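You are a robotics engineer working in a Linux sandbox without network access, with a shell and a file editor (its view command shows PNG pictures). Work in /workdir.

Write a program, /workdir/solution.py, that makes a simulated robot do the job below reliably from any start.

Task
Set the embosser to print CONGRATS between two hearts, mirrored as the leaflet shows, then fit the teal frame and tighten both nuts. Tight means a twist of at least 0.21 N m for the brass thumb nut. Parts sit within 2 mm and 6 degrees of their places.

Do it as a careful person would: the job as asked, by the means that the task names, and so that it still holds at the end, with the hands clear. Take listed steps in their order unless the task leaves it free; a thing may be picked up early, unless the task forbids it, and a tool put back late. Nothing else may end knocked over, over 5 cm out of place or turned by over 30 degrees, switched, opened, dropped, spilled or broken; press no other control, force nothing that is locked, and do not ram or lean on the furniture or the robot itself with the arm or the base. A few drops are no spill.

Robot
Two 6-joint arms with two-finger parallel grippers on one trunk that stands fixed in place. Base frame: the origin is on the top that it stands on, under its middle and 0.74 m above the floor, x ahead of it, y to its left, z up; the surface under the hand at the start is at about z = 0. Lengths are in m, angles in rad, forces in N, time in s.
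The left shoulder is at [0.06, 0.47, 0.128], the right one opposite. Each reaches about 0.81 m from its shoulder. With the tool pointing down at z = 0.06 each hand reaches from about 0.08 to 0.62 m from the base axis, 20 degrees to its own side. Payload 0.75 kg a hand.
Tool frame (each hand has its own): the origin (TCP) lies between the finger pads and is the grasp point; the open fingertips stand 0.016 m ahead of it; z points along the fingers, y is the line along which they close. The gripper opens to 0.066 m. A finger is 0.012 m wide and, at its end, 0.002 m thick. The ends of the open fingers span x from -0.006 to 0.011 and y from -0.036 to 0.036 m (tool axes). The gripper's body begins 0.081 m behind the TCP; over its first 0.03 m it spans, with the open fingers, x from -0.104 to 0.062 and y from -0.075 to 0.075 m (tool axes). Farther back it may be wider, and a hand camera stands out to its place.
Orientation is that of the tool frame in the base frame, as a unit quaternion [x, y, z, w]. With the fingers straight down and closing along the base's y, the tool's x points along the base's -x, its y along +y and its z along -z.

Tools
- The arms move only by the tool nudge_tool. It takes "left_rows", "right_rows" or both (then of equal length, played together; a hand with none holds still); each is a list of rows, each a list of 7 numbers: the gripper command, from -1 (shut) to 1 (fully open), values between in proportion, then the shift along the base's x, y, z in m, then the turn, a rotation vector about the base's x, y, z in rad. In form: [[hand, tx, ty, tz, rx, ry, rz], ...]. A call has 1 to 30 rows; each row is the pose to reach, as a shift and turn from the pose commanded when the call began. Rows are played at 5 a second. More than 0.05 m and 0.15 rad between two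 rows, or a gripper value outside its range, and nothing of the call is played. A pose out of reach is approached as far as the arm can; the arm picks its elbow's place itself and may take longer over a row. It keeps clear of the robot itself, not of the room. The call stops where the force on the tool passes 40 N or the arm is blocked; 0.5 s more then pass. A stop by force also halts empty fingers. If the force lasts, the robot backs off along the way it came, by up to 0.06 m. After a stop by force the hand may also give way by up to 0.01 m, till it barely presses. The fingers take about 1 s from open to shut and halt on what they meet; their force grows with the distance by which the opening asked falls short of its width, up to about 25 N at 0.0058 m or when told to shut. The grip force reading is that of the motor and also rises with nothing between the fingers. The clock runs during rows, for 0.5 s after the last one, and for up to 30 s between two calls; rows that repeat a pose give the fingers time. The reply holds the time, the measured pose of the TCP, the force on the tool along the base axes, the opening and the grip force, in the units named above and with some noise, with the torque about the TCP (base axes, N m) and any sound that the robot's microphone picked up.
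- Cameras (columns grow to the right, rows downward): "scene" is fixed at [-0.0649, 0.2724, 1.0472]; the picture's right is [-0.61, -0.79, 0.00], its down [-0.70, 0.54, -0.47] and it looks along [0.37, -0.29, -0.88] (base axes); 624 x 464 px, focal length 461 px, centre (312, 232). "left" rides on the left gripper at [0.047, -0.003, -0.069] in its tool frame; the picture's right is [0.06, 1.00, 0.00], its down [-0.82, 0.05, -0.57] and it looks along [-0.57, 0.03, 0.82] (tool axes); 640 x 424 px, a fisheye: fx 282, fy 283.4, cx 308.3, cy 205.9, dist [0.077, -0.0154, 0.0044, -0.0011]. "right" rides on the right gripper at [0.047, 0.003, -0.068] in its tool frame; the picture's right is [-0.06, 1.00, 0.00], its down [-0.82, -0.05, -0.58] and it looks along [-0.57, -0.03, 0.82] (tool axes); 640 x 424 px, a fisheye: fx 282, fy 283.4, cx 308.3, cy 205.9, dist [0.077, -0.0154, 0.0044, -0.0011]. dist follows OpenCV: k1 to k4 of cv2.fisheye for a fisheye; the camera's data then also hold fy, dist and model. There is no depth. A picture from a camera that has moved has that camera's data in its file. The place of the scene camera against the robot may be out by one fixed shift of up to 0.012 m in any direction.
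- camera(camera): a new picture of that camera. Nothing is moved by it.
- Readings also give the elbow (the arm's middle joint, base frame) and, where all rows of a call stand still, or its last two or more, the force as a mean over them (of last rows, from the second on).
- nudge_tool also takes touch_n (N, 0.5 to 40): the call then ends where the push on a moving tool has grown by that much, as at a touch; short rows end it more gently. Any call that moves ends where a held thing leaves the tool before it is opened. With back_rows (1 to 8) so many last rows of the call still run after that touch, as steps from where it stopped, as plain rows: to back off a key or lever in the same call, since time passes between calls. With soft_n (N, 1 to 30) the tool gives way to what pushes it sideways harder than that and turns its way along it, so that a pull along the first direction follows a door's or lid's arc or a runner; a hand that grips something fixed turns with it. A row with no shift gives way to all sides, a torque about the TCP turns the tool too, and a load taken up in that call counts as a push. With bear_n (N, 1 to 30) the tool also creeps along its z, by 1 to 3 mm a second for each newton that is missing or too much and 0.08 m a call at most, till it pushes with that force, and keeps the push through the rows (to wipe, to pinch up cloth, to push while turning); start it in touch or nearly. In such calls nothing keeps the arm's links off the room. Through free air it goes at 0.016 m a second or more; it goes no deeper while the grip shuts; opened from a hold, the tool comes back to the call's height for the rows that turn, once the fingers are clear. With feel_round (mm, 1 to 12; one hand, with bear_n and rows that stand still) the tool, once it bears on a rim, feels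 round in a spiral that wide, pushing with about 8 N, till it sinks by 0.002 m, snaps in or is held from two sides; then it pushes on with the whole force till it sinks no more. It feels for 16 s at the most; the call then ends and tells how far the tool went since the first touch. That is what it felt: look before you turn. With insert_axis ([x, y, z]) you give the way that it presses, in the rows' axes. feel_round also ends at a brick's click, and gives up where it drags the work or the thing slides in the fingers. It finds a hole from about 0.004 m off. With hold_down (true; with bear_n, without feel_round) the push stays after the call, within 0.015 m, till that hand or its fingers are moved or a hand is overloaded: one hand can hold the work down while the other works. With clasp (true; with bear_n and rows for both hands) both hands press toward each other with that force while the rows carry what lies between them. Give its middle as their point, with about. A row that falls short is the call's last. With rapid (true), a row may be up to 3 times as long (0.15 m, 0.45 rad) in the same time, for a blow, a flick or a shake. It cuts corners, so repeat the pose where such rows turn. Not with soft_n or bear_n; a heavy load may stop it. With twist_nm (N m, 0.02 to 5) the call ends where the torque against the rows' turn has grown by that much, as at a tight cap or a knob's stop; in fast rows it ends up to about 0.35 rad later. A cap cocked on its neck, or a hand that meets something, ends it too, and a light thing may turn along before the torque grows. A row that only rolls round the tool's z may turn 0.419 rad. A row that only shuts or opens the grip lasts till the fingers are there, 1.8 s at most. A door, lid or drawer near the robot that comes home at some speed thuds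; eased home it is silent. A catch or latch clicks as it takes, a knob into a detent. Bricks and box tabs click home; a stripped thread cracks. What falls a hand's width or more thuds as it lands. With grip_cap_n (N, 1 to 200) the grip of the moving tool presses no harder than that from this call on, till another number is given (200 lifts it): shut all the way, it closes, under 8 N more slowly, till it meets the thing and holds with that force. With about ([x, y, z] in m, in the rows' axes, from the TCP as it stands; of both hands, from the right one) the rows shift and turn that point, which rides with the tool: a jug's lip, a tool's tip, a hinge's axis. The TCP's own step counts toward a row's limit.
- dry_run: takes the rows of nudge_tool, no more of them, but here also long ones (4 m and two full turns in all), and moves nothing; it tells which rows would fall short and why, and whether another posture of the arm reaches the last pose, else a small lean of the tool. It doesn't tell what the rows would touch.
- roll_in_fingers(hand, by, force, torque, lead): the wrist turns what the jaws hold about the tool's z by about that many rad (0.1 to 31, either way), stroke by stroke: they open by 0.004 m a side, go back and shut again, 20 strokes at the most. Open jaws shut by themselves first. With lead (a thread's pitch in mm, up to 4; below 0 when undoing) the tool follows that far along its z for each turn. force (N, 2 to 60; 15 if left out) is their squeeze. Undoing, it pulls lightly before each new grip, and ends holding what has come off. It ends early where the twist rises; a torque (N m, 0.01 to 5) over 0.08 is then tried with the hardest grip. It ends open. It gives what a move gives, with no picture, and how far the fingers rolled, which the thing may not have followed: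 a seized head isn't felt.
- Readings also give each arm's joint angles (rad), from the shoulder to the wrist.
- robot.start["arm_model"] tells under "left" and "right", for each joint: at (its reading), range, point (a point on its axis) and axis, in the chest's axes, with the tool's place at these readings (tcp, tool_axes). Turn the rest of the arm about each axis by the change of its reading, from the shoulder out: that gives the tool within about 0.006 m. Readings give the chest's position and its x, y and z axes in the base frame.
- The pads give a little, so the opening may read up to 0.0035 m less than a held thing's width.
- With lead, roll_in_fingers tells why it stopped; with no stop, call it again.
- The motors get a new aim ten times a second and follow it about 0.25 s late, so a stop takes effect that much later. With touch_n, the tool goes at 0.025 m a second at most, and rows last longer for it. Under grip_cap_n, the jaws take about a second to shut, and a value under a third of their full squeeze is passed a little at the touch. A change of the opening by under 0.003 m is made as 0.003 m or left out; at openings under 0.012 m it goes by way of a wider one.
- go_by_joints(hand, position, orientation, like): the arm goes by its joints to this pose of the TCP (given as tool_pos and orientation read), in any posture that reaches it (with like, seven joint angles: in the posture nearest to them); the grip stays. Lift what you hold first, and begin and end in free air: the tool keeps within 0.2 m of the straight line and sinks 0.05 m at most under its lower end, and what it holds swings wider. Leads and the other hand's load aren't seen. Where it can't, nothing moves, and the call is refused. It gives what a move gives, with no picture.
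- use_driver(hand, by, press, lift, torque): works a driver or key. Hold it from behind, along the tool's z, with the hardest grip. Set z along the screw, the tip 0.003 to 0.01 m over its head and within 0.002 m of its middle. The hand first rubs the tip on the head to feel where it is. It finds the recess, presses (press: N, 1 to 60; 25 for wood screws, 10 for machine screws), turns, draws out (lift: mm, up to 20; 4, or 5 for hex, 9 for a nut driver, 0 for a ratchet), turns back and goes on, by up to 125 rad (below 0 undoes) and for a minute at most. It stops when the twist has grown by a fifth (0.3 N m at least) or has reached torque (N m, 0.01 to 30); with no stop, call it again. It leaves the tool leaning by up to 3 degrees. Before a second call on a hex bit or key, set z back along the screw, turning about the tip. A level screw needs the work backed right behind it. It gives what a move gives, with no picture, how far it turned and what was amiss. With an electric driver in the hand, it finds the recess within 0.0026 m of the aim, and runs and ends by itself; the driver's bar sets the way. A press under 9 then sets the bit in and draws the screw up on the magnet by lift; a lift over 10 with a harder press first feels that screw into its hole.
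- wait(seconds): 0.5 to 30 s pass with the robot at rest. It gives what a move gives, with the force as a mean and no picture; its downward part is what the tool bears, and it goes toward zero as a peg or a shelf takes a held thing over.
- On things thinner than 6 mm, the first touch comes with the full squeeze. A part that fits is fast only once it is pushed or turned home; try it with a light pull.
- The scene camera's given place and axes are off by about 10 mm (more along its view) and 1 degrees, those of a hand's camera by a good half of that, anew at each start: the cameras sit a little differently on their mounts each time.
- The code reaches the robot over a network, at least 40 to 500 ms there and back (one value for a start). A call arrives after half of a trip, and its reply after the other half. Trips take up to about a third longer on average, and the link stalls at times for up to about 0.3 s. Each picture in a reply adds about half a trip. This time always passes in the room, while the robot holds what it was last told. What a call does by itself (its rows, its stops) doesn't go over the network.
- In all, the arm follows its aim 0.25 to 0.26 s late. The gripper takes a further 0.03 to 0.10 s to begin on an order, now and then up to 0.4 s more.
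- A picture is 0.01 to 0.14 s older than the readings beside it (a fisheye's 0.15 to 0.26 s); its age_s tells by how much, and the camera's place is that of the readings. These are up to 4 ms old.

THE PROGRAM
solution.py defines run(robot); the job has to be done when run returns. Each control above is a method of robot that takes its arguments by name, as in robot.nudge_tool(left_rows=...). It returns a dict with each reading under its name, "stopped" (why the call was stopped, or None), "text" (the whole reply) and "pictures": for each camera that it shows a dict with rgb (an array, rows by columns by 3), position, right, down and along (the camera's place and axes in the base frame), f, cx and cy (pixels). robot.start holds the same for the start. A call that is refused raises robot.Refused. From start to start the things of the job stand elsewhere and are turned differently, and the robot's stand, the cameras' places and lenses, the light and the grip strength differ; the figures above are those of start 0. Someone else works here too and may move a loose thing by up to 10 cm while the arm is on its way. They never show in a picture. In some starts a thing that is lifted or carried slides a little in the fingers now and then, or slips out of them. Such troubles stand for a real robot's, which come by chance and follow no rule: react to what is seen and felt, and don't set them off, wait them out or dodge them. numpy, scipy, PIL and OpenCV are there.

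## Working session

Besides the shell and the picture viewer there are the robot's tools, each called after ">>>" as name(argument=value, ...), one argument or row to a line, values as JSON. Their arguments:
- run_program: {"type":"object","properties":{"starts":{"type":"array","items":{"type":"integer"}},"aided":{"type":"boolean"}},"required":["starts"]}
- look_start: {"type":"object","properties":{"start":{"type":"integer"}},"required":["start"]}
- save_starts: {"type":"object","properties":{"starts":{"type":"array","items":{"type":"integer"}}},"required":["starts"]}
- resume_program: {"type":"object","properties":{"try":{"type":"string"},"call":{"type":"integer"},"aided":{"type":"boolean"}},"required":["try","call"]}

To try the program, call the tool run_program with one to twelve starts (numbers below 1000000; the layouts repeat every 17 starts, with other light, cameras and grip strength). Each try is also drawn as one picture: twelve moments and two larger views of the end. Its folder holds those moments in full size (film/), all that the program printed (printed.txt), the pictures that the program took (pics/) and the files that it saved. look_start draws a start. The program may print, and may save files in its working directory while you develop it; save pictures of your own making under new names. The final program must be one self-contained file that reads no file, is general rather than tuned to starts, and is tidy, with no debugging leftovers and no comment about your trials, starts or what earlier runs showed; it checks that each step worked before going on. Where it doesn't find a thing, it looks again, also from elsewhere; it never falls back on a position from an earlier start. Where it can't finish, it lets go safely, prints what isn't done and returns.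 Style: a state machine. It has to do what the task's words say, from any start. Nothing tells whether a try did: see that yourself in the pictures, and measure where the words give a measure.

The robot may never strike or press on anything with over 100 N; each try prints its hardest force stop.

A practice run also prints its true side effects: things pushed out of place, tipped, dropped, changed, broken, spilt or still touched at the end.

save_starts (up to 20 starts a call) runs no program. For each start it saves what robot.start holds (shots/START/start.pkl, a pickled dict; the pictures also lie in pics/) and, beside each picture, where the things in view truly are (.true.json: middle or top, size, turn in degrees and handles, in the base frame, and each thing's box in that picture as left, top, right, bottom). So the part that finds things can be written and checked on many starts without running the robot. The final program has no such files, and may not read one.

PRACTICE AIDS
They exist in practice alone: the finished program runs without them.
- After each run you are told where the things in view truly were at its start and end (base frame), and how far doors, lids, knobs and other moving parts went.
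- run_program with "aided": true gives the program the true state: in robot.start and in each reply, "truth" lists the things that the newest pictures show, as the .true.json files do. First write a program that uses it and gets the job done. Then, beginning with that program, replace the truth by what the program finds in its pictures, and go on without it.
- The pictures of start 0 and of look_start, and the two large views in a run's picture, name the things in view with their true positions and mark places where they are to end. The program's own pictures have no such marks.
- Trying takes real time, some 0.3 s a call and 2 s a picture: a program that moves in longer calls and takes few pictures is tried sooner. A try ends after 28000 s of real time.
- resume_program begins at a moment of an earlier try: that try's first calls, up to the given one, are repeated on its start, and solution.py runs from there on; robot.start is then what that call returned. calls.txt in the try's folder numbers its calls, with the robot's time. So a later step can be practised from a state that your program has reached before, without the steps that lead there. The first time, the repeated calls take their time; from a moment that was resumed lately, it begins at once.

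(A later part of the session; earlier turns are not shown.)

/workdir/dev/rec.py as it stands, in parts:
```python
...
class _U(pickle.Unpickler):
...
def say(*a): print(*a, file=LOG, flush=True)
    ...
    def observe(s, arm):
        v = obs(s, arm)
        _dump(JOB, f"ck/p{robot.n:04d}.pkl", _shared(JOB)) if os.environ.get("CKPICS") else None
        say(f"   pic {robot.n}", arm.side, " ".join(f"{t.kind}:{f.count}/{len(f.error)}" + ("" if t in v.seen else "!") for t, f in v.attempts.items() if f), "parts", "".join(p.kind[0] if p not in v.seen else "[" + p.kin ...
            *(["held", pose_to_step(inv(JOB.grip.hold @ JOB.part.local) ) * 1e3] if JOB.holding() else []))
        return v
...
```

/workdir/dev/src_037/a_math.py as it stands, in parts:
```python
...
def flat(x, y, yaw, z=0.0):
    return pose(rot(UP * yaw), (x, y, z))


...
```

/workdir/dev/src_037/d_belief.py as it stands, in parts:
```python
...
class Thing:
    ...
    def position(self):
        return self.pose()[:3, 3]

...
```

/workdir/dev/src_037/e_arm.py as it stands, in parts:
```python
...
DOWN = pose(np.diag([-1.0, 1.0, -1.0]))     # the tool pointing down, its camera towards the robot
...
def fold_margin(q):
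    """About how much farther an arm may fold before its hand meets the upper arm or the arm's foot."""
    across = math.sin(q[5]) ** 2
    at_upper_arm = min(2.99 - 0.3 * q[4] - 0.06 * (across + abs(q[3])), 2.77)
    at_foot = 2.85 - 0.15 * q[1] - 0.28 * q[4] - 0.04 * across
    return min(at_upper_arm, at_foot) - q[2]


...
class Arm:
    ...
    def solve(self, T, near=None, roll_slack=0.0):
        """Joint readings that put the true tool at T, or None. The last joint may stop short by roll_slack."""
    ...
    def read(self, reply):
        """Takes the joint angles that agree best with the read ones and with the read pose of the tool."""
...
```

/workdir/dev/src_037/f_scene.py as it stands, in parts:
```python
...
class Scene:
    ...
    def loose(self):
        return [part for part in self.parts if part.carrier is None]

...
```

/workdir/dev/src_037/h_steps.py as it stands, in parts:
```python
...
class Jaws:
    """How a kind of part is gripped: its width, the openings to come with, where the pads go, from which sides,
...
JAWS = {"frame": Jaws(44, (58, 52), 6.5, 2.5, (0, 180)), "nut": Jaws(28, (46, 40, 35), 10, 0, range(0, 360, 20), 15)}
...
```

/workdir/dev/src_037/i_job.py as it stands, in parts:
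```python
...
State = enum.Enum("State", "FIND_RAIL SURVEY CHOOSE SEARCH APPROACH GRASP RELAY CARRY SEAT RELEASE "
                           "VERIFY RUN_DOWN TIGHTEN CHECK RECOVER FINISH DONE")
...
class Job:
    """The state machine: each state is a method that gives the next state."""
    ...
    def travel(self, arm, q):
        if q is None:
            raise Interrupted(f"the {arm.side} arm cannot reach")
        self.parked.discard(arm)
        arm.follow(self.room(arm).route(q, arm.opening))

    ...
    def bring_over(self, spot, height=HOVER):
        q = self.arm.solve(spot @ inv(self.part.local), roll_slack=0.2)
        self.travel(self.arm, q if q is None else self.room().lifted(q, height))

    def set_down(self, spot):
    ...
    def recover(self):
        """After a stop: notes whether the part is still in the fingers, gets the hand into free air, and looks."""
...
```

```bash
cd /workdir; cat src/a_math.py; cat dev/rec.py; cat dev/x10.py dev/x11.py; cat dev/lib.py | sed -n 20,60p
```

```text
"""Sets the embosser to print CONGRATS between two hearts, fits its frame and tightens both nuts.

The hand cameras find the parts by fitting their outlines to the pictures. One Kalman filter keeps the poses of the
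parts together with the errors of the arms and of the camera mounts. The state machine in Job takes one part at a time:

    FIND_RAIL > SURVEY > CHOOSE > APPROACH > GRASP > CARRY > SEAT > RELEASE > VERIFY    each tile, the frame, each nut
                                > RUN_DOWN > TIGHTEN                                    each nut, once it is on its stud
                                > CHECK                                                 before the frame, and at the end

SEARCH looks for a part that is missing, RELAY sets a part down for a better grip, RECOVER follows a move that
was stopped, and FINISH takes the hands away.
"""

import collections
import enum
import itertools
import math
import re

import cv2
import numpy as np
from scipy.spatial.transform import Rotation

MM = 0.001
DEG = math.pi / 180
X_AXIS, Y_AXIS, UP = np.eye(3)


# ---------------------------------------------------------------- rigid motions

def rot(vector):
    return cv2.Rodrigues(np.asarray(vector, float))[0]


def rotvec(matrix):
    return Rotation.from_matrix(matrix).as_rotvec()


def pose(R=None, p=(0, 0, 0)):
    T = np.eye(4)
    if R is not None:
        T[:3, :3] = R
    T[:3, 3] = p
    return T


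def shift(x=0.0, y=0.0, z=0.0):
    return pose(None, (x, y, z))


def flat(x, y, yaw, z=0.0):
    return pose(rot(UP * yaw), (x, y, z))


def yaw_of(T):
    return math.atan2(T[1, 0] - T[0, 1], T[0, 0] + T[1, 1])


def tilt_of(T):
    return math.acos(np.clip(T[2, 2], -1, 1))


def inv(T):
    return pose(T[:3, :3].T, -T[:3, :3].T @ T[:3, 3])


def apply(T, points):
    return np.asarray(points, float) @ T[:3, :3].T + T[:3, 3]


def step_to_pose(step):
    return pose(rot(step[3:]), step[:3])


def pose_to_step(T):
    return np.r_[T[:3, 3], rotvec(T[:3, :3])]


def gap(T, goal):
    """The shift and the turn, in the base's axes, from one pose to another."""
    return np.r_[goal[:3, 3] - T[:3, 3], rotvec(goal[:3, :3] @ T[:3, :3].T)]


def adjoint(T):
    """Carries a small step (shift, turn) from T's own axes into the axes that T is given in."""
    R, p = T[:3, :3], T[:3, 3]
    return np.block([[R, np.cross(p, R.T).T], [np.zeros((3, 3)), R]])


def spread(*sigmas):
    return np.diag(np.square(sigmas))


def wrap(angle):
    return (angle + math.pi) % (2 * math.pi) - math.pi


def unit(v):
    v = np.asarray(v, float)
    return v / (np.linalg.norm(v, axis=-1, keepdims=True) + 1e-12)


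def orthonormal(columns):
    u, _, vt = np.linalg.svd(np.array(columns, float).T)
    return u @ vt


# ---- development harness
import pickle, time, traceback, sys, os, io
np.set_printoptions(precision=1, suppress=True, linewidth=200)
class Recorder:
    def __init__(s, robot):
        s._r = robot; s.start = robot.start; s.Refused = robot.Refused; s.file = open("log.pkl", "wb"); s.note("start", {}, robot.start); s.t0 = time.time(); s.clock = 0; s.n = 0; s.now = robot.start.get("truth", [])
    def __getattr__(s, name):
        f = getattr(s._r, name)
        def call(**k):
            r = f(**k); s.clock = r.get("clock", s.clock); s.n += 1; s.last = r
            c = dict(r); c["pictures"] = {n: {**p, "rgb": cv2.imencode(".png", p["rgb"])[1]} for n, p in r.get("pictures", {}).items()}
            s.note(name, k, c)
            if time.time() - s.t0 > LIMIT * 60: raise TimeoutError("dev time limit")
            if r.get("truth"): s.now = r["truth"]
            return r
        return call
    def note(s, *e): pickle.dump(e, s.file); s.file.flush()
    def save(s): s.file.close()
class _P(pickle.Pickler):
    def persistent_id(s, o):
        if isinstance(o, Recorder): return ("robot",)
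        if isinstance(o, enum.Enum): return ("state", o.name)
        if isinstance(o, type) and globals().get(o.__name__) is o: return ("class", o.__name__)
        if id(o) in s.shared: return ("shared", s.shared[id(o)])
class _U(pickle.Unpickler):
    def persistent_load(s, p):
        return s.robot if p[0] == "robot" else State[p[1]] if p[0] == "state" else s.shared[p[1]] if p[0] == "shared" else globals()[p[1]]
def _shared(job): return [job.scene.glyphs, job.scene.templates, job.right.lens, job.left.lens] + [g.outline for g in job.scene.glyphs.values()]
def _dump(o, name, shared=()):
    p = _P(open(name, "wb")); p.shared = {id(x): i for i, x in enumerate(shared)}; p.dump(o)
def _load(name, robot, shared=()):
    u = _U(open(name, "rb")); u.robot = robot; u.shared = shared; return u.load()
def load_job(folder, n, robot): return _load(f"{folder}/ck/{n:04d}.pkl", robot, _load(f"{folder}/ck/shared.pkl", robot))
LOG = None
def say(*a): print(*a, file=LOG, flush=True)
def instrument(robot):
    obs = Scene.observe
    def observe(s, arm):
        v = obs(s, arm)
        _dump(JOB, f"ck/p{robot.n:04d}.pkl", _shared(JOB)) if os.environ.get("CKPICS") else None
        say(f"   pic {robot.n}", arm.side, " ".join(f"{t.kind}:{f.count}/{len(f.error)}" + ("" if t in v.seen else "!") for t, f in v.attempts.items() if f), "parts", "".join(p.kind[0] if p not in v.seen else "[" + p.kind[0] + "]" for p in s.loose()),
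            *(["held", pose_to_step(inv(JOB.grip.hold @ JOB.part.local) ) * 1e3] if JOB.holding() else []))
        return v
    Scene.observe = observe
    tj = Arm.turn_joints
    def turn_joints(s, step, joints):
        q = s.q; tj(s, step, joints)
        say(f"   turn {robot.n}", (step * 1e3)[joints], "got", (s.q - q) * 1e3, *(["at", pose_to_step(inv(JOB.place(0)) @ JOB.part.pose()) * 1e3] if JOB.holding() else []))
    Arm.turn_joints = turn_joints
    sk = Job.stroke
    def stroke(s, turn, pace, squeeze, twist):
        at = (inv(s.arm.pose()) @ s.part.pose())[:3, 3] * 1e3; r = sk(s, turn, pace, squeeze, twist)
        t = [x for x in robot.now if "nut" in x["name"] and np.linalg.norm(np.array(x["centre"][:2]) - s.part.position()[:2]) < .04] + [x for x in robot.now if "rail" in x["name"]]
        say(f"   stroke {robot.n}", turn, twist, r, at, "h %.2f" % (s.height() * 1e3), *(["yaw", (t[0]["yaw"] - t[1]["yaw"]) % 360, t[0]["centre"][2], t[1]["centre"][:2], t[1]["yaw"]] if len(t) == 2 else []))
        return r
    Job.stroke = stroke
    for st in State:
        name = st.name.lower()
        if not hasattr(Job, name): continue
        def wrapped(s, f=getattr(Job, name), name=name):
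            _dump(s, f"ck/{robot.n:04d}.pkl", _shared(s)) if not os.path.exists(f"ck/{robot.n:04d}.pkl") else None
            t = time.process_time(); say(f"{robot.n} t={robot.clock:.0f} {name}", s.step.name if s.step else "", s.arm.side)
            try: r = f(s)
            except Interrupted as e: say("   STOP", str(e)[:100]); raise
            if name == "choose" and r is State.APPROACH: say("   grip", s.grip.arm.side, s.part.position() * 1e3, "direct", s.grip.direct, "cost %.1f" % s.grip.cost, "open", s.grip.opening, "q", [round(float(x), 2) for x in s.grip.q], "cpu %.1f" % (time.process_time() - t))
            if name == "grasp": say("   opening", s.arm.opening)
            if name == "verify": say("   done", bool(s.step.part), pose_to_step(inv(s.place(0)) @ s.part.pose()) * 1e3)
            return r
        setattr(Job, name, wrapped)
def run(robot):
    global JOB, LOG
    robot = Recorder(robot); os.makedirs("ck", exist_ok=True); LOG = open("trace.txt", "w")
    try:
        if RESUME: JOB = load_job(*RESUME, robot); robot.n = RESUME[1]
        else: JOB = Job(robot)
        _dump(_shared(JOB), "ck/shared.pkl"); instrument(robot)
        (globals().get("experiment") or Job.run)(JOB)
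        print("errors", [a.error[:6] / DEG for a in JOB.scene.arms], "clock", robot.clock)
    except Exception: traceback.print_exc(file=sys.stdout)
    finally: robot.save()
RESUME = None; LIMIT = 75; cv2.setNumThreads(1)
_load_job = load_job
def load_job(*a):
    job = _load_job(*a); job.scene.__dict__.setdefault("visits", np.zeros(CELLS.shape[:2])); return job
_load_job2 = load_job
def load_job(*a):
    job = _load_job2(*a)
    for s in job.steps: s.__dict__.setdefault("screwed", False)
    return job
def run_until(job, test):
    while not test():
        try: job.state = getattr(job, job.state.name.lower())()
        except (Interrupted, job.robot.Refused) as reason:
            say("   recover", reason); job.state = State.RECOVER
        if job.state in (State.FINISH, State.DONE): raise RuntimeError(job.trouble)
def experiment(job):
    sc = job.scene; rng = np.random.default_rng(int(abs(job.robot.start["right_tool_pos"][0]) * 1e4 + job.robot.start["left_tool_pos"][0] * 1e5))
    run_until(job, lambda: job.steps[1].done); job.robot.t0 = time.time()
    Job.missing = lambda s: []
    plan = [(2, "tiles"), (3, "pocket"), (4, "edge"), (5, "lean"), (6, "lean"), (7, "lean"), (8, "plain"), (9, "edge"), (11, "lean"), (12, "edge")]
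    job.row_checked = True
    for index, how in plan:
        for i, s in enumerate(job.steps): s.done = i != index
        job.state = State.CHOOSE
        try:
            run_until(job, lambda: job.state is State.CARRY or job.state is State.RELAY and how in ("lean", "plain"))
        except Exception as e:
            say("skip", index, e); job.trouble = None; continue
        arm, part = job.arm, job.part; rail = sc.rail.pose(); q = None
        for _ in range(200):
            if how == "tiles": T = rail @ flat(0.085 + rng.uniform(-.01, .01), rng.uniform(-.008, .008), rng.uniform(-3, 3), 0.055)
            if how == "pocket": T = rail @ flat(0.02 + rng.uniform(-.01, .01), rng.uniform(-.008, .008), rng.uniform(-3, 3), 0.05)
            if how == "edge": T = rail @ flat({4: -.03, 9: -.08, 12: .12}[index], rng.choice([-1, 1]) * rng.uniform(.026, .036), rng.uniform(-3, 3), 0.055)
            if how == "plain": T = shift(z=0.06) @ job.origin
            if how == "lean":
                a = rng.uniform(0, 6.3); T = shift(z=0.075) @ job.origin @ pose(rot(np.array([math.cos(a), math.sin(a), 0]) * rng.uniform(45, 80) * DEG))
            q = arm.solve(T @ inv(part.local))
            if q is not None and job.room().clearance([arm.tool_at(q)], 0.05, 0.02) > 0.008: break
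            q = None
        if q is None: q = arm.q
        try:
            job.travel(arm, q); at = part.position(); arm.set_opening(0.05); sc.forget(part); job.part = None
            say("DROP", job.robot.n, part.kind, how, at * 1e3)
            job.rise(arm)
            for d, yaws in ((0.2, (0,)), (0.16, (1.2, 0.6, 0)), (0.13, (-1.2, -0.6, 0))):
                job.look_from_afar(arm, at, d, yaws)
                say("   TRUE", [(t["name"], t["centre"], t.get("yaw"), t.get("tilt")) for t in job.robot.now if np.linalg.norm(np.array(t["centre"][:2]) - at[:2]) < .07 and (t.get("tilt", 0) > 3 or part.kind.lower() + " " in t["name"] + " " or "heart" in t["name"])])
            for p in sc.loose():
                if p.position()[2] > 0.005: sc.forget(p)
        except Interrupted as e:
            say("failed", e); job.state = State.RECOVER; job.recover()
RESUME=("/workdir/runs/023_start4", 342)
def experiment(job):
    for s in job.steps: s.verified = bool(s.part)
    job.run()
def sheet(ims,cols,name):
    ims=list(ims); H=max(i.shape[0] for i in ims); W=max(i.shape[1] for i in ims)
    ims=[np.pad(i,((0,H-i.shape[0]),(0,W-i.shape[1]),(0,0))) for i in ims]
    while len(ims)%cols: ims.append(np.zeros_like(ims[0]))
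    cv2.imwrite(name,np.vstack([np.hstack(ims[k:k+cols]) for k in range(0,len(ims),cols)]))
def label(im,t,y=15,col=(0,255,255)): cv2.putText(im,str(t),(4,y),0,.5,col,1,cv2.LINE_AA); return im
def nominal_mount(h):
    return pose(Rotation.from_euler('xyz',[-35.08,0,86.55 if h=='left' else 93.45],True).as_matrix(),[.0471,-.0026 if h=='left' else .0026,-.0684])
```

```bash
cd /workdir; cat > dev/x12.py <<'E'
def run_until(job, test):
    while not test():
        try: job.state = getattr(job, job.state.name.lower())()
        except (Interrupted, job.robot.Refused) as reason:
            say("   recover", reason); job.state = State.RECOVER
        if job.state in (State.FINISH, State.DONE): raise RuntimeError(job.trouble)
def experiment(job):
    sc = job.scene; rng = np.random.default_rng(1)
    JAWS["nut"] = Jaws(28, (46, 40, 35), HEIGHT, OFFSET, range(0, 360, 20), 15)
    run_until(job, lambda: job.surveyed)
    Job.missing = lambda s: []; job.row_checked = True
    for i, s in enumerate(job.steps): s.done = i != 11
    n = 0; log = []
    while n < 36 and [p for p in sc.loose() if p.kind == "nut"]:
        job.state = State.CHOOSE; job.step and setattr(job.step, "tries", 0)
        try: run_until(job, lambda: job.state in (State.CARRY, State.RELAY))
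        except Exception as e: log.append(f"end {e}"); break
        arm, part = job.arm, job.part; last = None; origin = job.origin
        try:
            for k in range(9):
                if k:
                    for _ in range(50):
                        q = arm.solve(flat(rng.uniform(.25, .42), arm.shoulder[1] * rng.uniform(.3, 1), rng.uniform(-3, 3), 0.09) @ DOWN)
                        if q is not None and abs(q[5] - arm.q[5]) < 2.5 and fold_margin(q) > .15: break
                    job.travel(arm, q); n += 1
                sc.observe(arm); at = part.local[:3, 3] * 1e3
                if last is None or np.abs(at - last).max() > 1: log.append(f"{'grip' if last is None else 'slid'}@{n}:{at[0]:.1f},{at[2]:.1f}")
                last = at
            job.bring_over(origin); job.set_down(origin); sc.observe(arm)
        except Interrupted as e:
            log.append(f"OUT@{n} t={job.robot.clock:.0f}"); job.recover()
    print(" ".join(log))
E
echo "HEIGHT, OFFSET = 10, 0" > /tmp/v.py; dev/build.sh dev/rec.py dev/x12.py /tmp/v.py; cat dev/build.sh
```

```text
2270 solution.py
#!/bin/bash
# usage: dev/build.sh [extra files appended]
cd /workdir; cat src/*.py "$@" > solution.py; python3 -m py_compile solution.py; rm -rf __pycache__; wc -l solution.py
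```

>>> run_program(
  starts=[101,109,113,96],
)

```text
start 101: the program ran to its end; ended at 464 s after 184 calls; force stops 0; side effects: none; picture: runs/038_start101/film.png
truly, at the start (base frame, m): embosser rail middle [0.403, -0.158, 0.021], turned -89.0 degrees; heart tile middle [0.232, -0.08, 0.013], turned -135.0 degrees; letter c tile middle [0.33, -0.128, 0.013], turned 48.0 degrees; letter o tile middle [0.368, -0.447, 0.013], turned -110.0 degrees; letter n tile middle [0.533, 0.111, 0.013], turned -153.0 degrees; letter g tile middle [0.453, 0.151, 0.013], turned -66.0 degrees; letter r tile middle [0.57, -0.435, 0.013], turned -160.0 degrees; letter a tile middle [0.296, -0.312, 0.013], turned 111.0 degrees; letter t tile middle [0.229, -0.432, 0.013], turned 170.0 degrees; letter s tile middle [0.336, 0.118, 0.013], turned -165.0 degrees; heart tile middle [0.296, -0.184, 0.013], turned 30.0 degrees; clamp frame middle [0.49, -0.159, 0.005], turned -83.0 degrees; brass thumb nut middle [0.427, 0.036, 0.009], turned 89.0 degrees; brass thumb nut middle [0.463, -0.422, 0.009], turned -171.0 degrees; hand wheel middle [0.503, 0.475, 0.014], turned 90.0 degrees; bearing plate middle [0.293, 0.475, 0.005], turned -90.0 degrees
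truly, at the end (base frame, m): embosser rail middle [0.403, -0.158, 0.021], turned -89.0 degrees; heart tile middle [0.232, -0.08, 0.013], turned -135.0 degrees; letter c tile middle [0.33, -0.128, 0.013], turned 48.0 degrees; letter o tile middle [0.368, -0.447, 0.013], turned -110.0 degrees; letter n tile middle [0.533, 0.111, 0.013], turned -153.0 degrees; letter g tile middle [0.453, 0.151, 0.013], turned -66.0 degrees; letter r tile middle [0.57, -0.435, 0.013], turned -160.0 degrees; letter a tile middle [0.296, -0.312, 0.013], turned 111.0 degrees; letter t tile middle [0.229, -0.432, 0.013], turned 170.0 degrees; letter s tile middle [0.336, 0.118, 0.013], turned -165.0 degrees; heart tile middle [0.296, -0.184, 0.013], turned 30.0 degrees; clamp frame middle [0.49, -0.159, 0.005], turned -83.0 degrees; brass thumb nut middle [0.427, 0.036, 0.009], turned 89.0 degrees; brass thumb nut middle [0.452, -0.426, 0.009], turned -167.0 degrees; letter p tile middle [0.443, -0.35, 0.013], turned -97.0 degrees; letter e tile middle [0.288, -0.265, 0.013], turned -86.0 degrees
truly, parts that move: pink fudge box inner wall turns from 90 (shut) to 0 (open) degrees: -0 at the start, -0 to -0 on the way, -0 at the end; pink fudge box wall top turns from 90 (shut) to 0 (open) degrees: -0 at the start, -0 to -0 on the way, -0 at the end
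grip@0:-2.2,22.8 grip@8:-1.6,22.5 slid@12:-2.0,24.4 grip@16:-1.8,22.3 slid@21:-1.5,24.0 grip@24:0.1,23.8 slid@27:0.1,26.7 grip@32:-1.2,22.3
errors [array([ 0.2,  0.1, -0. , -3.9,  1.8, -2.3]), array([ 1.2,  0.2, -1. ,  0. , -3. ,  1.6])] clock 463.4

start 109: the program ran to its end; ended at 496 s after 186 calls; force stops 0; side effects: none; picture: runs/038_start109/film.png
truly, at the start (base frame, m): embosser rail middle [0.355, -0.18, 0.021], turned -84.0 degrees; heart tile middle [0.251, -0.18, 0.013], turned -143.0 degrees; letter c tile middle [0.211, -0.428, 0.013], turned -33.0 degrees; letter o tile middle [0.139, -0.213, 0.013], turned -131.0 degrees; letter n tile middle [0.182, 0.054, 0.013], turned 150.0 degrees; letter g tile middle [0.241, -0.006, 0.013], turned -6.0 degrees; letter r tile middle [0.306, -0.438, 0.013], turned 150.0 degrees; letter a tile middle [0.353, -0.456, 0.013], turned -148.0 degrees; letter t tile middle [0.497, -0.486, 0.013], turned -20.0 degrees; letter s tile middle [0.415, 0.1, 0.013], turned -122.0 degrees; heart tile middle [0.145, -0.132, 0.013], turned 14.0 degrees; clamp frame middle [0.443, -0.195, 0.005], turned -90.0 degrees; brass thumb nut middle [0.44, 0.003, 0.009], turned 176.0 degrees; brass thumb nut middle [0.408, -0.485, 0.009], turned 143.0 degrees; letter p tile middle [0.393, -0.4, 0.013], turned -97.0 degrees; brass bush middle [0.367, 0.184, 0.027], turned -90.0 degrees
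truly, at the end (base frame, m): embosser rail middle [0.355, -0.18, 0.021], turned -84.0 degrees; heart tile middle [0.251, -0.18, 0.013], turned -143.0 degrees; letter c tile middle [0.211, -0.428, 0.013], turned -33.0 degrees; letter o tile middle [0.139, -0.213, 0.013], turned -131.0 degrees; letter n tile middle [0.182, 0.054, 0.013], turned 150.0 degrees; letter g tile middle [0.241, -0.006, 0.013], turned -6.0 degrees; letter r tile middle [0.306, -0.438, 0.013], turned 150.0 degrees; letter a tile middle [0.353, -0.456, 0.013], turned -148.0 degrees; letter t tile middle [0.497, -0.486, 0.013], turned -20.0 degrees; letter s tile middle [0.415, 0.1, 0.013], turned -122.0 degrees; heart tile middle [0.145, -0.132, 0.013], turned 14.0 degrees; clamp frame middle [0.443, -0.195, 0.005], turned -90.0 degrees; brass thumb nut middle [0.44, 0.003, 0.009], turned 176.0 degrees; brass thumb nut middle [0.399, -0.488, 0.009], turned 135.0 degrees; letter p tile middle [0.393, -0.4, 0.013], turned -97.0 degrees; letter e tile middle [0.238, -0.315, 0.013], turned -86.0 degrees
truly, parts that move: pink fudge box inner wall turns from 90 (shut) to 0 (open) degrees: -0 at the start, -0 to -0 on the way, -0 at the end
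grip@0:-1.5,22.2 grip@8:-2.9,20.9 grip@16:-0.9,22.5 slid@23:-0.8,24.0 grip@24:-1.9,22.4 slid@27:-1.9,24.4 grip@32:-0.1,23.1 slid@38:-0.2,27.7
errors [array([-0.2,  0.3, -0.5,  0.2,  0.5,  0.8]), array([ 0.1, -0.4,  0.2,  0.3, -1. , -3.3])] clock 494.9

start 113: the program ran to its end; ended at 480 s after 185 calls; force stops 0; side effects: none; picture: runs/038_start113/film.png
truly, at the start (base frame, m): embosser rail middle [0.365, -0.081, 0.021], turned 94.0 degrees; heart tile middle [0.134, -0.093, 0.013], turned -25.0 degrees; letter c tile middle [0.219, -0.224, 0.013], turned -35.0 degrees; letter o tile middle [0.296, -0.106, 0.013], turned 154.0 degrees; letter n tile middle [0.327, 0.129, 0.013], turned 178.0 degrees; letter g tile middle [0.276, -0.209, 0.013], turned -57.0 degrees; letter r tile middle [0.221, -0.344, 0.013], turned -157.0 degrees; letter a tile middle [0.268, -0.409, 0.013], turned -19.0 degrees; letter t tile middle [0.388, -0.355, 0.013], turned 136.0 degrees; letter s tile middle [0.256, -0.019, 0.013], turned -146.0 degrees; heart tile middle [0.196, -0.109, 0.013], turned 37.0 degrees; clamp frame middle [0.477, -0.122, 0.005], turned -96.0 degrees; brass thumb nut middle [0.585, 0.172, 0.009], turned -168.0 degrees; brass thumb nut middle [0.503, -0.414, 0.009], turned 92.0 degrees; brass bush middle [0.417, 0.234, 0.027], turned -90.0 degrees; spacer sleeve middle [0.479, 0.234, 0.066], turned -90.0 degrees
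truly, at the end (base frame, m): embosser rail middle [0.365, -0.081, 0.021], turned 94.0 degrees; heart tile middle [0.134, -0.093, 0.013], turned -25.0 degrees; letter c tile middle [0.219, -0.224, 0.013], turned -35.0 degrees; letter o tile middle [0.296, -0.106, 0.013], turned 154.0 degrees; letter n tile middle [0.327, 0.129, 0.013], turned 178.0 degrees; letter g tile middle [0.276, -0.209, 0.013], turned -57.0 degrees; letter r tile middle [0.221, -0.344, 0.013], turned -157.0 degrees; letter a tile middle [0.268, -0.409, 0.013], turned -19.0 degrees; letter t tile middle [0.388, -0.355, 0.013], turned 136.0 degrees; letter s tile middle [0.256, -0.019, 0.013], turned -146.0 degrees; heart tile middle [0.196, -0.109, 0.013], turned 37.0 degrees; clamp frame middle [0.477, -0.122, 0.005], turned -96.0 degrees; brass thumb nut middle [0.585, 0.172, 0.009], turned -168.0 degrees; brass thumb nut middle [0.5, -0.417, 0.009], turned 105.0 degrees; letter p tile middle [0.443, -0.35, 0.013], turned -97.0 degrees; bearing plate middle [0.293, 0.475, 0.005], turned -90.0 degrees
truly, parts that move: pink fudge box inner wall turns from 90 (shut) to 0 (open) degrees: -0 at the start, -0 to -0 on the way, -0 at the end; pink fudge box wall top turns from 90 (shut) to 0 (open) degrees: -0 at the start, -0 to -0 on the way, -0 at the end
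grip@0:-0.7,22.8 grip@8:-0.9,22.0 grip@16:-0.4,22.2 grip@24:0.1,22.7 grip@32:0.2,22.9 slid@36:0.1,26.1
errors [array([ 2.1, -0.1,  0. , -4.2, -2. ,  0.4]), array([ 0.6,  0.3, -0.6, -2.6,  0.4,  2.5])] clock 478.8

start 96: the program ran to its end; ended at 97 s after 40 calls; force stops 0; side effects: none; picture: runs/038_start96/film.png
truly, at the start (base frame, m): embosser rail middle [0.365, -0.082, 0.021], turned 94.0 degrees; heart tile middle [0.134, -0.093, 0.013], turned -25.0 degrees; letter c tile middle [0.219, -0.224, 0.013], turned -35.0 degrees; letter o tile middle [0.296, -0.106, 0.013], turned 154.0 degrees; letter n tile middle [0.327, 0.129, 0.013], turned 178.0 degrees; letter g tile middle [0.276, -0.209, 0.013], turned -57.0 degrees; letter r tile middle [0.221, -0.344, 0.013], turned -157.0 degrees; letter a tile middle [0.268, -0.409, 0.013], turned -19.0 degrees; letter t tile middle [0.388, -0.355, 0.013], turned 136.0 degrees; letter s tile middle [0.256, -0.019, 0.013], turned -146.0 degrees; heart tile middle [0.196, -0.109, 0.013], turned 37.0 degrees; clamp frame middle [0.477, -0.122, 0.005], turned -96.0 degrees; brass thumb nut middle [0.585, 0.172, 0.009], turned -168.0 degrees; brass thumb nut middle [0.503, -0.414, 0.009], turned 92.0 degrees; letter e tile middle [0.288, -0.265, 0.013], turned -86.0 degrees; letter p tile middle [0.443, -0.35, 0.013], turned -97.0 degrees
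truly, at the end (base frame, m): embosser rail middle [0.365, -0.082, 0.021], turned 94.0 degrees; heart tile middle [0.134, -0.093, 0.013], turned -25.0 degrees; letter c tile middle [0.219, -0.224, 0.013], turned -35.0 degrees; letter o tile middle [0.296, -0.106, 0.013], turned 154.0 degrees; letter n tile middle [0.327, 0.129, 0.013], turned 178.0 degrees; letter g tile middle [0.276, -0.209, 0.013], turned -57.0 degrees; letter r tile middle [0.221, -0.344, 0.013], turned -157.0 degrees; letter a tile middle [0.268, -0.409, 0.013], turned -19.0 degrees; letter t tile middle [0.388, -0.355, 0.013], turned 136.0 degrees; letter s tile middle [0.256, -0.019, 0.013], turned -146.0 degrees; heart tile middle [0.196, -0.109, 0.013], turned 37.0 degrees; clamp frame middle [0.477, -0.122, 0.005], turned -96.0 degrees; brass thumb nut middle [0.585, 0.172, 0.009], turned -168.0 degrees; brass thumb nut middle [0.505, -0.351, 0.009], turned 104.0 degrees; letter p tile middle [0.443, -0.35, 0.013], turned -97.0 degrees; bearing plate middle [0.293, 0.475, 0.005], turned -90.0 degrees
truly, parts that move: pink fudge box inner wall turns from 90 (shut) to 0 (open) degrees: -0 at the start, -0 to -0 on the way, -0 at the end; pink fudge box wall top turns from 90 (shut) to 0 (open) degrees: -0 at the start, -0 to -0 on the way, -0 at the end
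the part for the right nut cannot be gripped where it seems to be
the part for the right nut cannot be gripped where it seems to be
the part for the right nut cannot be gripped where it seems to be
end the right nut could not be fitted
errors [array([ 2. , -0.1, -0. , -4.3, -2. ,  0.4]), array([ 0.6,  0.4, -0.7, -2.2,  0.6,  2.3])] clock 96.3
```

```bash
cd /workdir; python3 - <<'E'
s=open('dev/x12.py').read()
s=s.replace('''    JAWS["nut"] = Jaws(28, (46, 40, 35), HEIGHT, OFFSET, range(0, 360, 20), 15)\n''','')
s=s.replace('n = 0; log = []','n = 0; log = []; cycle = 0\n    for p in sc.loose():\n        if p.kind == "nut" and p.position()[1] > -0.2: sc.parts.remove(p)')
s=s.replace('while n < 36','while n < 130')
s=s.replace('        job.state = State.CHOOSE; job.step and','        cycle += 1; new = cycle % 2; JAWS["nut"] = Jaws(28, (46, 40, 35), *((7, 4) if new else (10, 0)), range(0, 360, 20), 15); log.append("|N" if new else "|O")\n        job.state = State.CHOOSE; job.step and')
s=s.replace('range(9)','range(13)')
s=s.replace('''f"{'grip' if last is None else 'slid'}@{n}:{at[0]:.1f},{at[2]:.1f}"''','''f"{at[0]:.1f},{at[2]:.1f}"''')
s=s.replace('sc.observe(arm); at =','sc.observe(arm) if k % 3 == 0 else None; at =')
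open('dev/x12.py','w').write(s)
E
dev/build.sh dev/rec.py dev/x12.py; cat /tmp/reads1.log; wc -l /tmp/reads1.txt; tail -1 /tmp/reads1.txt
```

```text
2271 solution.py
1992 /tmp/reads1.txt
037_start113 250 S 0.964 1.83 0.94 108 258.0 -18.0 -1.0 34 S 1.28 34
```

>>> run_program(
  starts=[101,109,113,100,62,69],
)

```text
start 101: the program ran to its end; ended at 92 s after 38 calls; force stops 0; side effects: none; picture: runs/039_start101/film.png
truly, at the start (base frame, m): embosser rail middle [0.403, -0.158, 0.021], turned -89.0 degrees; heart tile middle [0.232, -0.08, 0.013], turned -135.0 degrees; letter c tile middle [0.33, -0.128, 0.013], turned 48.0 degrees; letter o tile middle [0.368, -0.447, 0.013], turned -110.0 degrees; letter n tile middle [0.533, 0.111, 0.013], turned -153.0 degrees; letter g tile middle [0.453, 0.151, 0.013], turned -66.0 degrees; letter r tile middle [0.57, -0.435, 0.013], turned -160.0 degrees; letter a tile middle [0.296, -0.312, 0.013], turned 111.0 degrees; letter t tile middle [0.229, -0.432, 0.013], turned 170.0 degrees; letter s tile middle [0.336, 0.118, 0.013], turned -165.0 degrees; heart tile middle [0.296, -0.184, 0.013], turned 30.0 degrees; clamp frame middle [0.49, -0.159, 0.005], turned -83.0 degrees; brass thumb nut middle [0.427, 0.036, 0.009], turned 89.0 degrees; brass thumb nut middle [0.463, -0.422, 0.009], turned -171.0 degrees; hand wheel middle [0.503, 0.475, 0.014], turned 90.0 degrees; bearing plate middle [0.293, 0.475, 0.005], turned -90.0 degrees
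truly, at the end (base frame, m): embosser rail middle [0.403, -0.158, 0.021], turned -89.0 degrees; heart tile middle [0.232, -0.08, 0.013], turned -135.0 degrees; letter c tile middle [0.33, -0.128, 0.013], turned 48.0 degrees; letter o tile middle [0.368, -0.447, 0.013], turned -110.0 degrees; letter n tile middle [0.533, 0.111, 0.013], turned -153.0 degrees; letter g tile middle [0.453, 0.151, 0.013], turned -66.0 degrees; letter r tile middle [0.57, -0.435, 0.013], turned -160.0 degrees; letter a tile middle [0.296, -0.312, 0.013], turned 111.0 degrees; letter t tile middle [0.229, -0.432, 0.013], turned 170.0 degrees; letter s tile middle [0.336, 0.118, 0.013], turned -165.0 degrees; heart tile middle [0.296, -0.184, 0.013], turned 30.0 degrees; clamp frame middle [0.49, -0.159, 0.005], turned -83.0 degrees; brass thumb nut middle [0.427, 0.036, 0.009], turned 89.0 degrees; brass thumb nut middle [0.375, -0.399, 0.009], turned -175.0 degrees; letter p tile middle [0.443, -0.35, 0.013], turned -97.0 degrees; letter e tile middle [0.288, -0.265, 0.013], turned -86.0 degrees
truly, parts that move: pink fudge box inner wall turns from 90 (shut) to 0 (open) degrees: -0 at the start, -0 to -0 on the way, -0 at the end; pink fudge box wall top turns from 90 (shut) to 0 (open) degrees: -0 at the start, -0 to -0 on the way, -0 at the end
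the part for the right nut cannot be gripped where it seems to be
the part for the right nut cannot be gripped where it seems to be
the part for the right nut cannot be gripped where it seems to be
|N end the right nut could not be fitted
errors [array([-0.1,  0.1,  0. , -3.8,  1.9, -2.2]), array([ 1.2,  0.5, -1.6,  0.3, -2.6,  1.5])] clock 91.1

start 109: the program ran to its end; ended at 1069 s after 361 calls; force stops 0; side effects: none; picture: runs/039_start109/film.png
truly, at the start (base frame, m): embosser rail middle [0.355, -0.18, 0.021], turned -84.0 degrees; heart tile middle [0.251, -0.18, 0.013], turned -143.0 degrees; letter c tile middle [0.211, -0.428, 0.013], turned -33.0 degrees; letter o tile middle [0.139, -0.213, 0.013], turned -131.0 degrees; letter n tile middle [0.182, 0.054, 0.013], turned 150.0 degrees; letter g tile middle [0.241, -0.006, 0.013], turned -6.0 degrees; letter r tile middle [0.306, -0.438, 0.013], turned 150.0 degrees; letter a tile middle [0.353, -0.456, 0.013], turned -148.0 degrees; letter t tile middle [0.497, -0.486, 0.013], turned -20.0 degrees; letter s tile middle [0.415, 0.1, 0.013], turned -122.0 degrees; heart tile middle [0.145, -0.132, 0.013], turned 14.0 degrees; clamp frame middle [0.443, -0.195, 0.005], turned -90.0 degrees; brass thumb nut middle [0.44, 0.003, 0.009], turned 176.0 degrees; brass thumb nut middle [0.408, -0.485, 0.009], turned 143.0 degrees; letter p tile middle [0.393, -0.4, 0.013], turned -97.0 degrees; brass bush middle [0.367, 0.184, 0.027], turned -90.0 degrees
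truly, at the end (base frame, m): embosser rail middle [0.355, -0.18, 0.021], turned -84.0 degrees; heart tile middle [0.251, -0.18, 0.013], turned -143.0 degrees; letter c tile middle [0.211, -0.428, 0.013], turned -33.0 degrees; letter o tile middle [0.139, -0.213, 0.013], turned -131.0 degrees; letter n tile middle [0.182, 0.054, 0.013], turned 150.0 degrees; letter g tile middle [0.241, -0.006, 0.013], turned -6.0 degrees; letter r tile middle [0.306, -0.438, 0.013], turned 150.0 degrees; letter a tile middle [0.353, -0.456, 0.013], turned -148.0 degrees; letter t tile middle [0.497, -0.486, 0.013], turned -20.0 degrees; letter s tile middle [0.415, 0.1, 0.013], turned -122.0 degrees; heart tile middle [0.145, -0.132, 0.013], turned 14.0 degrees; clamp frame middle [0.443, -0.195, 0.005], turned -90.0 degrees; brass thumb nut middle [0.44, 0.003, 0.009], turned 176.0 degrees; brass thumb nut middle [0.394, -0.486, 0.009], turned 135.0 degrees; letter p tile middle [0.393, -0.4, 0.013], turned -97.0 degrees; letter e tile middle [0.238, -0.315, 0.013], turned -86.0 degrees
truly, parts that move: pink fudge box inner wall turns from 90 (shut) to 0 (open) degrees: -0 at the start, -0 to -0 on the way, -0 at the end
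|N 3.2,19.1 OUT@12 t=194 |O -1.9,21.2 |N 2.3,19.0 2.4,24.9 2.3,27.7 |O -0.9,22.8 |N 3.1,18.9 3.0,21.1 |O -2.0,22.4 |N 2.4,19.8 2.4,24.0 2.5,25.1 |O -1.2,22.0 |N 3.1,19.6 |O -0.0,22.4 -0.1,26.9 |N 3.5,19.7
errors [array([-0.2,  0.4, -0.5,  0.2,  0.6,  0.8]), array([-0. , -0.4,  0.2,  0.3, -0.8, -3.3])] clock 1068.1

start 113: the program ran to its end; ended at 1044 s after 369 calls; force stops 0; side effects: none; picture: runs/039_start113/film.png
truly, at the start (base frame, m): embosser rail middle [0.365, -0.081, 0.021], turned 94.0 degrees; heart tile middle [0.134, -0.093, 0.013], turned -25.0 degrees; letter c tile middle [0.219, -0.224, 0.013], turned -35.0 degrees; letter o tile middle [0.296, -0.106, 0.013], turned 154.0 degrees; letter n tile middle [0.327, 0.129, 0.013], turned 178.0 degrees; letter g tile middle [0.276, -0.209, 0.013], turned -57.0 degrees; letter r tile middle [0.221, -0.344, 0.013], turned -157.0 degrees; letter a tile middle [0.268, -0.409, 0.013], turned -19.0 degrees; letter t tile middle [0.388, -0.355, 0.013], turned 136.0 degrees; letter s tile middle [0.256, -0.019, 0.013], turned -146.0 degrees; heart tile middle [0.196, -0.109, 0.013], turned 37.0 degrees; clamp frame middle [0.477, -0.122, 0.005], turned -96.0 degrees; brass thumb nut middle [0.585, 0.172, 0.009], turned -168.0 degrees; brass thumb nut middle [0.503, -0.414, 0.009], turned 92.0 degrees; brass bush middle [0.417, 0.234, 0.027], turned -90.0 degrees; spacer sleeve middle [0.479, 0.234, 0.066], turned -90.0 degrees
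truly, at the end (base frame, m): embosser rail middle [0.365, -0.081, 0.021], turned 94.0 degrees; heart tile middle [0.134, -0.093, 0.013], turned -25.0 degrees; letter c tile middle [0.219, -0.224, 0.013], turned -35.0 degrees; letter o tile middle [0.296, -0.106, 0.013], turned 154.0 degrees; letter n tile middle [0.327, 0.129, 0.013], turned 178.0 degrees; letter g tile middle [0.276, -0.209, 0.013], turned -57.0 degrees; letter r tile middle [0.221, -0.344, 0.013], turned -157.0 degrees; letter a tile middle [0.268, -0.409, 0.013], turned -19.0 degrees; letter t tile middle [0.388, -0.355, 0.013], turned 136.0 degrees; letter s tile middle [0.256, -0.019, 0.013], turned -146.0 degrees; heart tile middle [0.196, -0.109, 0.013], turned 37.0 degrees; clamp frame middle [0.477, -0.122, 0.005], turned -96.0 degrees; brass thumb nut middle [0.585, 0.172, 0.009], turned -168.0 degrees; brass thumb nut middle [0.498, -0.418, 0.009], turned 104.0 degrees; letter p tile middle [0.443, -0.35, 0.013], turned -97.0 degrees; bearing plate middle [0.293, 0.475, 0.005], turned -90.0 degrees
truly, parts that move: pink fudge box inner wall turns from 90 (shut) to 0 (open) degrees: -0 at the start, -0 to -0 on the way, -0 at the end; pink fudge box wall top turns from 90 (shut) to 0 (open) degrees: -0 at the start, -0 to -0 on the way, -0 at the end
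|N 4.4,19.1 4.1,22.0 |O -0.5,21.7 -0.6,24.0 |N 3.0,18.4 2.9,22.2 |O 0.1,22.8 |N 4.0,19.8 |O -1.2,21.7 |N 4.2,19.4 |O 0.2,22.7 0.1,26.6 |N 3.8,19.1 3.9,21.0 |O -0.6,22.8 |N 3.7,18.7
errors [array([ 2.1, -0. , -0. , -4.2, -2. ,  0.4]), array([ 0.5,  0.3, -0.6, -2.6,  0.4,  2.4])] clock 1043.7

start 100: the program ran to its end; ended at 1241 s after 391 calls; force stops 0; side effects: none; picture: runs/039_start100/film.png
truly, at the start (base frame, m): embosser rail middle [0.301, -0.255, 0.021], turned -85.0 degrees; heart tile middle [0.257, 0.139, 0.013], turned -81.0 degrees; letter c tile middle [0.256, 0.019, 0.013], turned 59.0 degrees; letter o tile middle [0.191, -0.317, 0.013], turned 135.0 degrees; letter n tile middle [0.106, -0.187, 0.013], turned -40.0 degrees; letter g tile middle [0.082, -0.312, 0.013], turned 160.0 degrees; letter r tile middle [0.189, -0.221, 0.013], turned 7.0 degrees; letter a tile middle [0.316, -0.526, 0.013], turned 85.0 degrees; letter t tile middle [0.253, -0.526, 0.013], turned -31.0 degrees; letter s tile middle [0.159, -0.159, 0.013], turned 10.0 degrees; heart tile middle [0.208, -0.074, 0.013], turned 141.0 degrees; clamp frame middle [0.399, -0.279, 0.005], turned -90.0 degrees; brass thumb nut middle [0.346, 0.04, 0.009], turned 71.0 degrees; brass thumb nut middle [0.469, -0.502, 0.009], turned -147.0 degrees; idle roller middle [0.379, 0.554, 0.061], turned -90.0 degrees; paper crimper leaflet middle [0.539, 0.375, 0.133], turned -90.0 degrees
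truly, at the end (base frame, m): embosser rail middle [0.301, -0.255, 0.021], turned -85.0 degrees; heart tile middle [0.257, 0.139, 0.013], turned -81.0 degrees; letter c tile middle [0.256, 0.019, 0.013], turned 59.0 degrees; letter o tile middle [0.191, -0.317, 0.013], turned 135.0 degrees; letter n tile middle [0.106, -0.187, 0.013], turned -40.0 degrees; letter g tile middle [0.082, -0.312, 0.013], turned 160.0 degrees; letter r tile middle [0.189, -0.221, 0.013], turned 7.0 degrees; letter a tile middle [0.316, -0.526, 0.013], turned 85.0 degrees; letter t tile middle [0.253, -0.526, 0.013], turned -31.0 degrees; letter s tile middle [0.159, -0.159, 0.013], turned 10.0 degrees; heart tile middle [0.208, -0.074, 0.013], turned 141.0 degrees; clamp frame middle [0.399, -0.279, 0.005], turned -90.0 degrees; brass thumb nut middle [0.346, 0.04, 0.009], turned 71.0 degrees; brass thumb nut middle [0.465, -0.501, 0.009], turned -165.0 degrees; letter p tile middle [0.343, -0.45, 0.013], turned -97.0 degrees; idle roller middle [0.379, 0.554, 0.061], turned -90.0 degrees
|N 1.3,20.7 |O 1.0,23.4 |N 1.2,20.8 |O 2.6,23.8 |N 2.3,20.6 2.3,22.2 |O 1.6,24.8 |N 1.4,21.4 |O -1.8,23.2 -1.7,25.5 |N 2.1,20.8 1.6,26.5 |O 0.8,23.7 1.1,26.5 |N 4.9,21.2
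errors [array([ 1.8, -0.1,  0.1, -3.7, -0.9,  1.6]), array([-2. , -0.6,  0.2,  4.3,  2.1,  5.2])] clock 1240.0

start 62: the program ran to its end; ended at 588 s after 235 calls; force stops 0; side effects: none; picture: runs/039_start62/film.png
truly, at the start (base frame, m): embosser rail middle [0.365, -0.082, 0.021], turned 94.0 degrees; heart tile middle [0.134, -0.093, 0.013], turned -25.0 degrees; letter c tile middle [0.219, -0.224, 0.013], turned -35.0 degrees; letter o tile middle [0.296, -0.106, 0.013], turned 154.0 degrees; letter n tile middle [0.327, 0.129, 0.013], turned 178.0 degrees; letter g tile middle [0.276, -0.209, 0.013], turned -57.0 degrees; letter r tile middle [0.221, -0.344, 0.013], turned -157.0 degrees; letter a tile middle [0.268, -0.409, 0.013], turned -19.0 degrees; letter t tile middle [0.388, -0.355, 0.013], turned 136.0 degrees; letter s tile middle [0.256, -0.019, 0.013], turned -146.0 degrees; heart tile middle [0.196, -0.109, 0.013], turned 37.0 degrees; clamp frame middle [0.477, -0.122, 0.005], turned -96.0 degrees; brass thumb nut middle [0.585, 0.172, 0.009], turned -168.0 degrees; brass thumb nut middle [0.503, -0.414, 0.009], turned 92.0 degrees; letter e tile middle [0.288, -0.265, 0.013], turned -86.0 degrees; brass bush middle [0.417, 0.234, 0.027], turned -90.0 degrees
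truly, at the end (base frame, m): embosser rail middle [0.365, -0.082, 0.021], turned 94.0 degrees; heart tile middle [0.134, -0.093, 0.013], turned -25.0 degrees; letter c tile middle [0.219, -0.224, 0.013], turned -35.0 degrees; letter o tile middle [0.296, -0.106, 0.013], turned 154.0 degrees; letter n tile middle [0.327, 0.129, 0.013], turned 178.0 degrees; letter g tile middle [0.276, -0.209, 0.013], turned -57.0 degrees; letter r tile middle [0.221, -0.344, 0.013], turned -157.0 degrees; letter a tile middle [0.268, -0.409, 0.013], turned -19.0 degrees; letter t tile middle [0.388, -0.355, 0.013], turned 136.0 degrees; letter s tile middle [0.256, -0.019, 0.013], turned -146.0 degrees; heart tile middle [0.196, -0.109, 0.013], turned 37.0 degrees; clamp frame middle [0.477, -0.122, 0.005], turned -96.0 degrees; brass thumb nut middle [0.585, 0.172, 0.009], turned -168.0 degrees; brass thumb nut middle [0.506, -0.426, 0.012], turned 92.0 degrees; letter p tile middle [0.443, -0.35, 0.013], turned -97.0 degrees; bearing plate middle [0.293, 0.475, 0.005], turned -90.0 degrees
truly, parts that move: pink fudge box inner wall turns from 90 (shut) to 0 (open) degrees: -0 at the start, -0 to -0 on the way, -0 at the end; pink fudge box wall top turns from 90 (shut) to 0 (open) degrees: -0 at the start, -0 to -0 on the way, -0 at the end
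the part for the right nut cannot be gripped where it seems to be
the part for the right nut cannot be gripped where it seems to be
the part for the right nut cannot be gripped where it seems to be
|N 2.7,20.0 |O -0.9,22.6 -0.9,24.5 -1.1,28.3 |N 3.3,20.5 |O -0.2,22.2 -0.5,27.6 |N 2.3,19.7 2.3,22.2 2.3,23.4 |O -0.8,21.3 |N end the right nut could not be fitted
errors [array([ 2.1, -0.1,  0. , -4.2, -2. ,  0.4]), array([ 0.5,  0.3, -0.6, -2.3,  0.5,  2.3])] clock 588.1

start 69: the program ran to its end; ended at 944 s after 358 calls; force stops 0; side effects: none; picture: runs/039_start69/film.png
truly, at the start (base frame, m): embosser rail middle [0.301, -0.098, 0.021], turned -95.0 degrees; heart tile middle [0.181, 0.106, 0.013], turned 96.0 degrees; letter c tile middle [0.134, -0.292, 0.013], turned 25.0 degrees; letter o tile middle [0.195, -0.187, 0.013], turned -36.0 degrees; letter n tile middle [0.202, -0.02, 0.013], turned -112.0 degrees; letter g tile middle [0.16, 0.062, 0.013], turned -6.0 degrees; letter r tile middle [0.431, -0.468, 0.013], turned 11.0 degrees; letter a tile middle [0.161, -0.139, 0.013], turned -134.0 degrees; letter t tile middle [0.377, -0.477, 0.013], turned 66.0 degrees; letter s tile middle [0.174, -0.093, 0.013], turned -167.0 degrees; heart tile middle [0.27, 0.139, 0.013], turned 31.0 degrees; clamp frame middle [0.387, -0.123, 0.005], turned -88.0 degrees; brass thumb nut middle [0.398, 0.092, 0.009], turned 82.0 degrees; brass thumb nut middle [0.405, -0.379, 0.009], turned -153.0 degrees; spacer sleeve middle [0.379, 0.234, 0.066], turned -90.0 degrees; brass bush middle [0.317, 0.234, 0.027], turned -90.0 degrees
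truly, at the end (base frame, m): embosser rail middle [0.301, -0.098, 0.021], turned -95.0 degrees; heart tile middle [0.181, 0.106, 0.013], turned 96.0 degrees; letter c tile middle [0.134, -0.292, 0.013], turned 25.0 degrees; letter o tile middle [0.195, -0.187, 0.013], turned -36.0 degrees; letter n tile middle [0.202, -0.02, 0.013], turned -112.0 degrees; letter g tile middle [0.16, 0.062, 0.013], turned -6.0 degrees; letter a tile middle [0.161, -0.139, 0.013], turned -134.0 degrees; letter t tile middle [0.377, -0.477, 0.013], turned 66.0 degrees; letter s tile middle [0.174, -0.093, 0.013], turned -167.0 degrees; heart tile middle [0.27, 0.139, 0.013], turned 31.0 degrees; clamp frame middle [0.387, -0.123, 0.005], turned -88.0 degrees; brass thumb nut middle [0.398, 0.092, 0.009], turned 82.0 degrees; brass thumb nut middle [0.388, -0.383, 0.009], turned -166.0 degrees; letter p tile middle [0.343, -0.35, 0.013], turned -97.0 degrees; letter e tile middle [0.188, -0.265, 0.013], turned -86.0 degrees; hand wheel middle [0.403, 0.475, 0.014], turned 90.0 degrees
truly, parts that move: pink fudge box inner wall turns from 90 (shut) to 0 (open) degrees: -0 at the start, -0 to -0 on the way, -0 at the end
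|N 1.9,20.8 1.9,23.8 1.6,25.0 |O 0.2,24.1 |N 3.5,19.9 |O -0.5,22.8 -0.6,25.8 |N 2.1,20.0 |O -1.6,23.2 |N 3.4,19.7 3.3,23.4 |O -1.2,22.9 |N 2.5,19.5 2.3,22.1 |O -0.9,23.2 |N 1.6,19.4 1.6,22.3 1.4,25.0
errors [array([ 0.2,  0.1, -0. , -1.1, -0.5, -1. ]), array([-1.1, -0.4,  0.3,  3.4, -1. , -0.2])] clock 944.0
```

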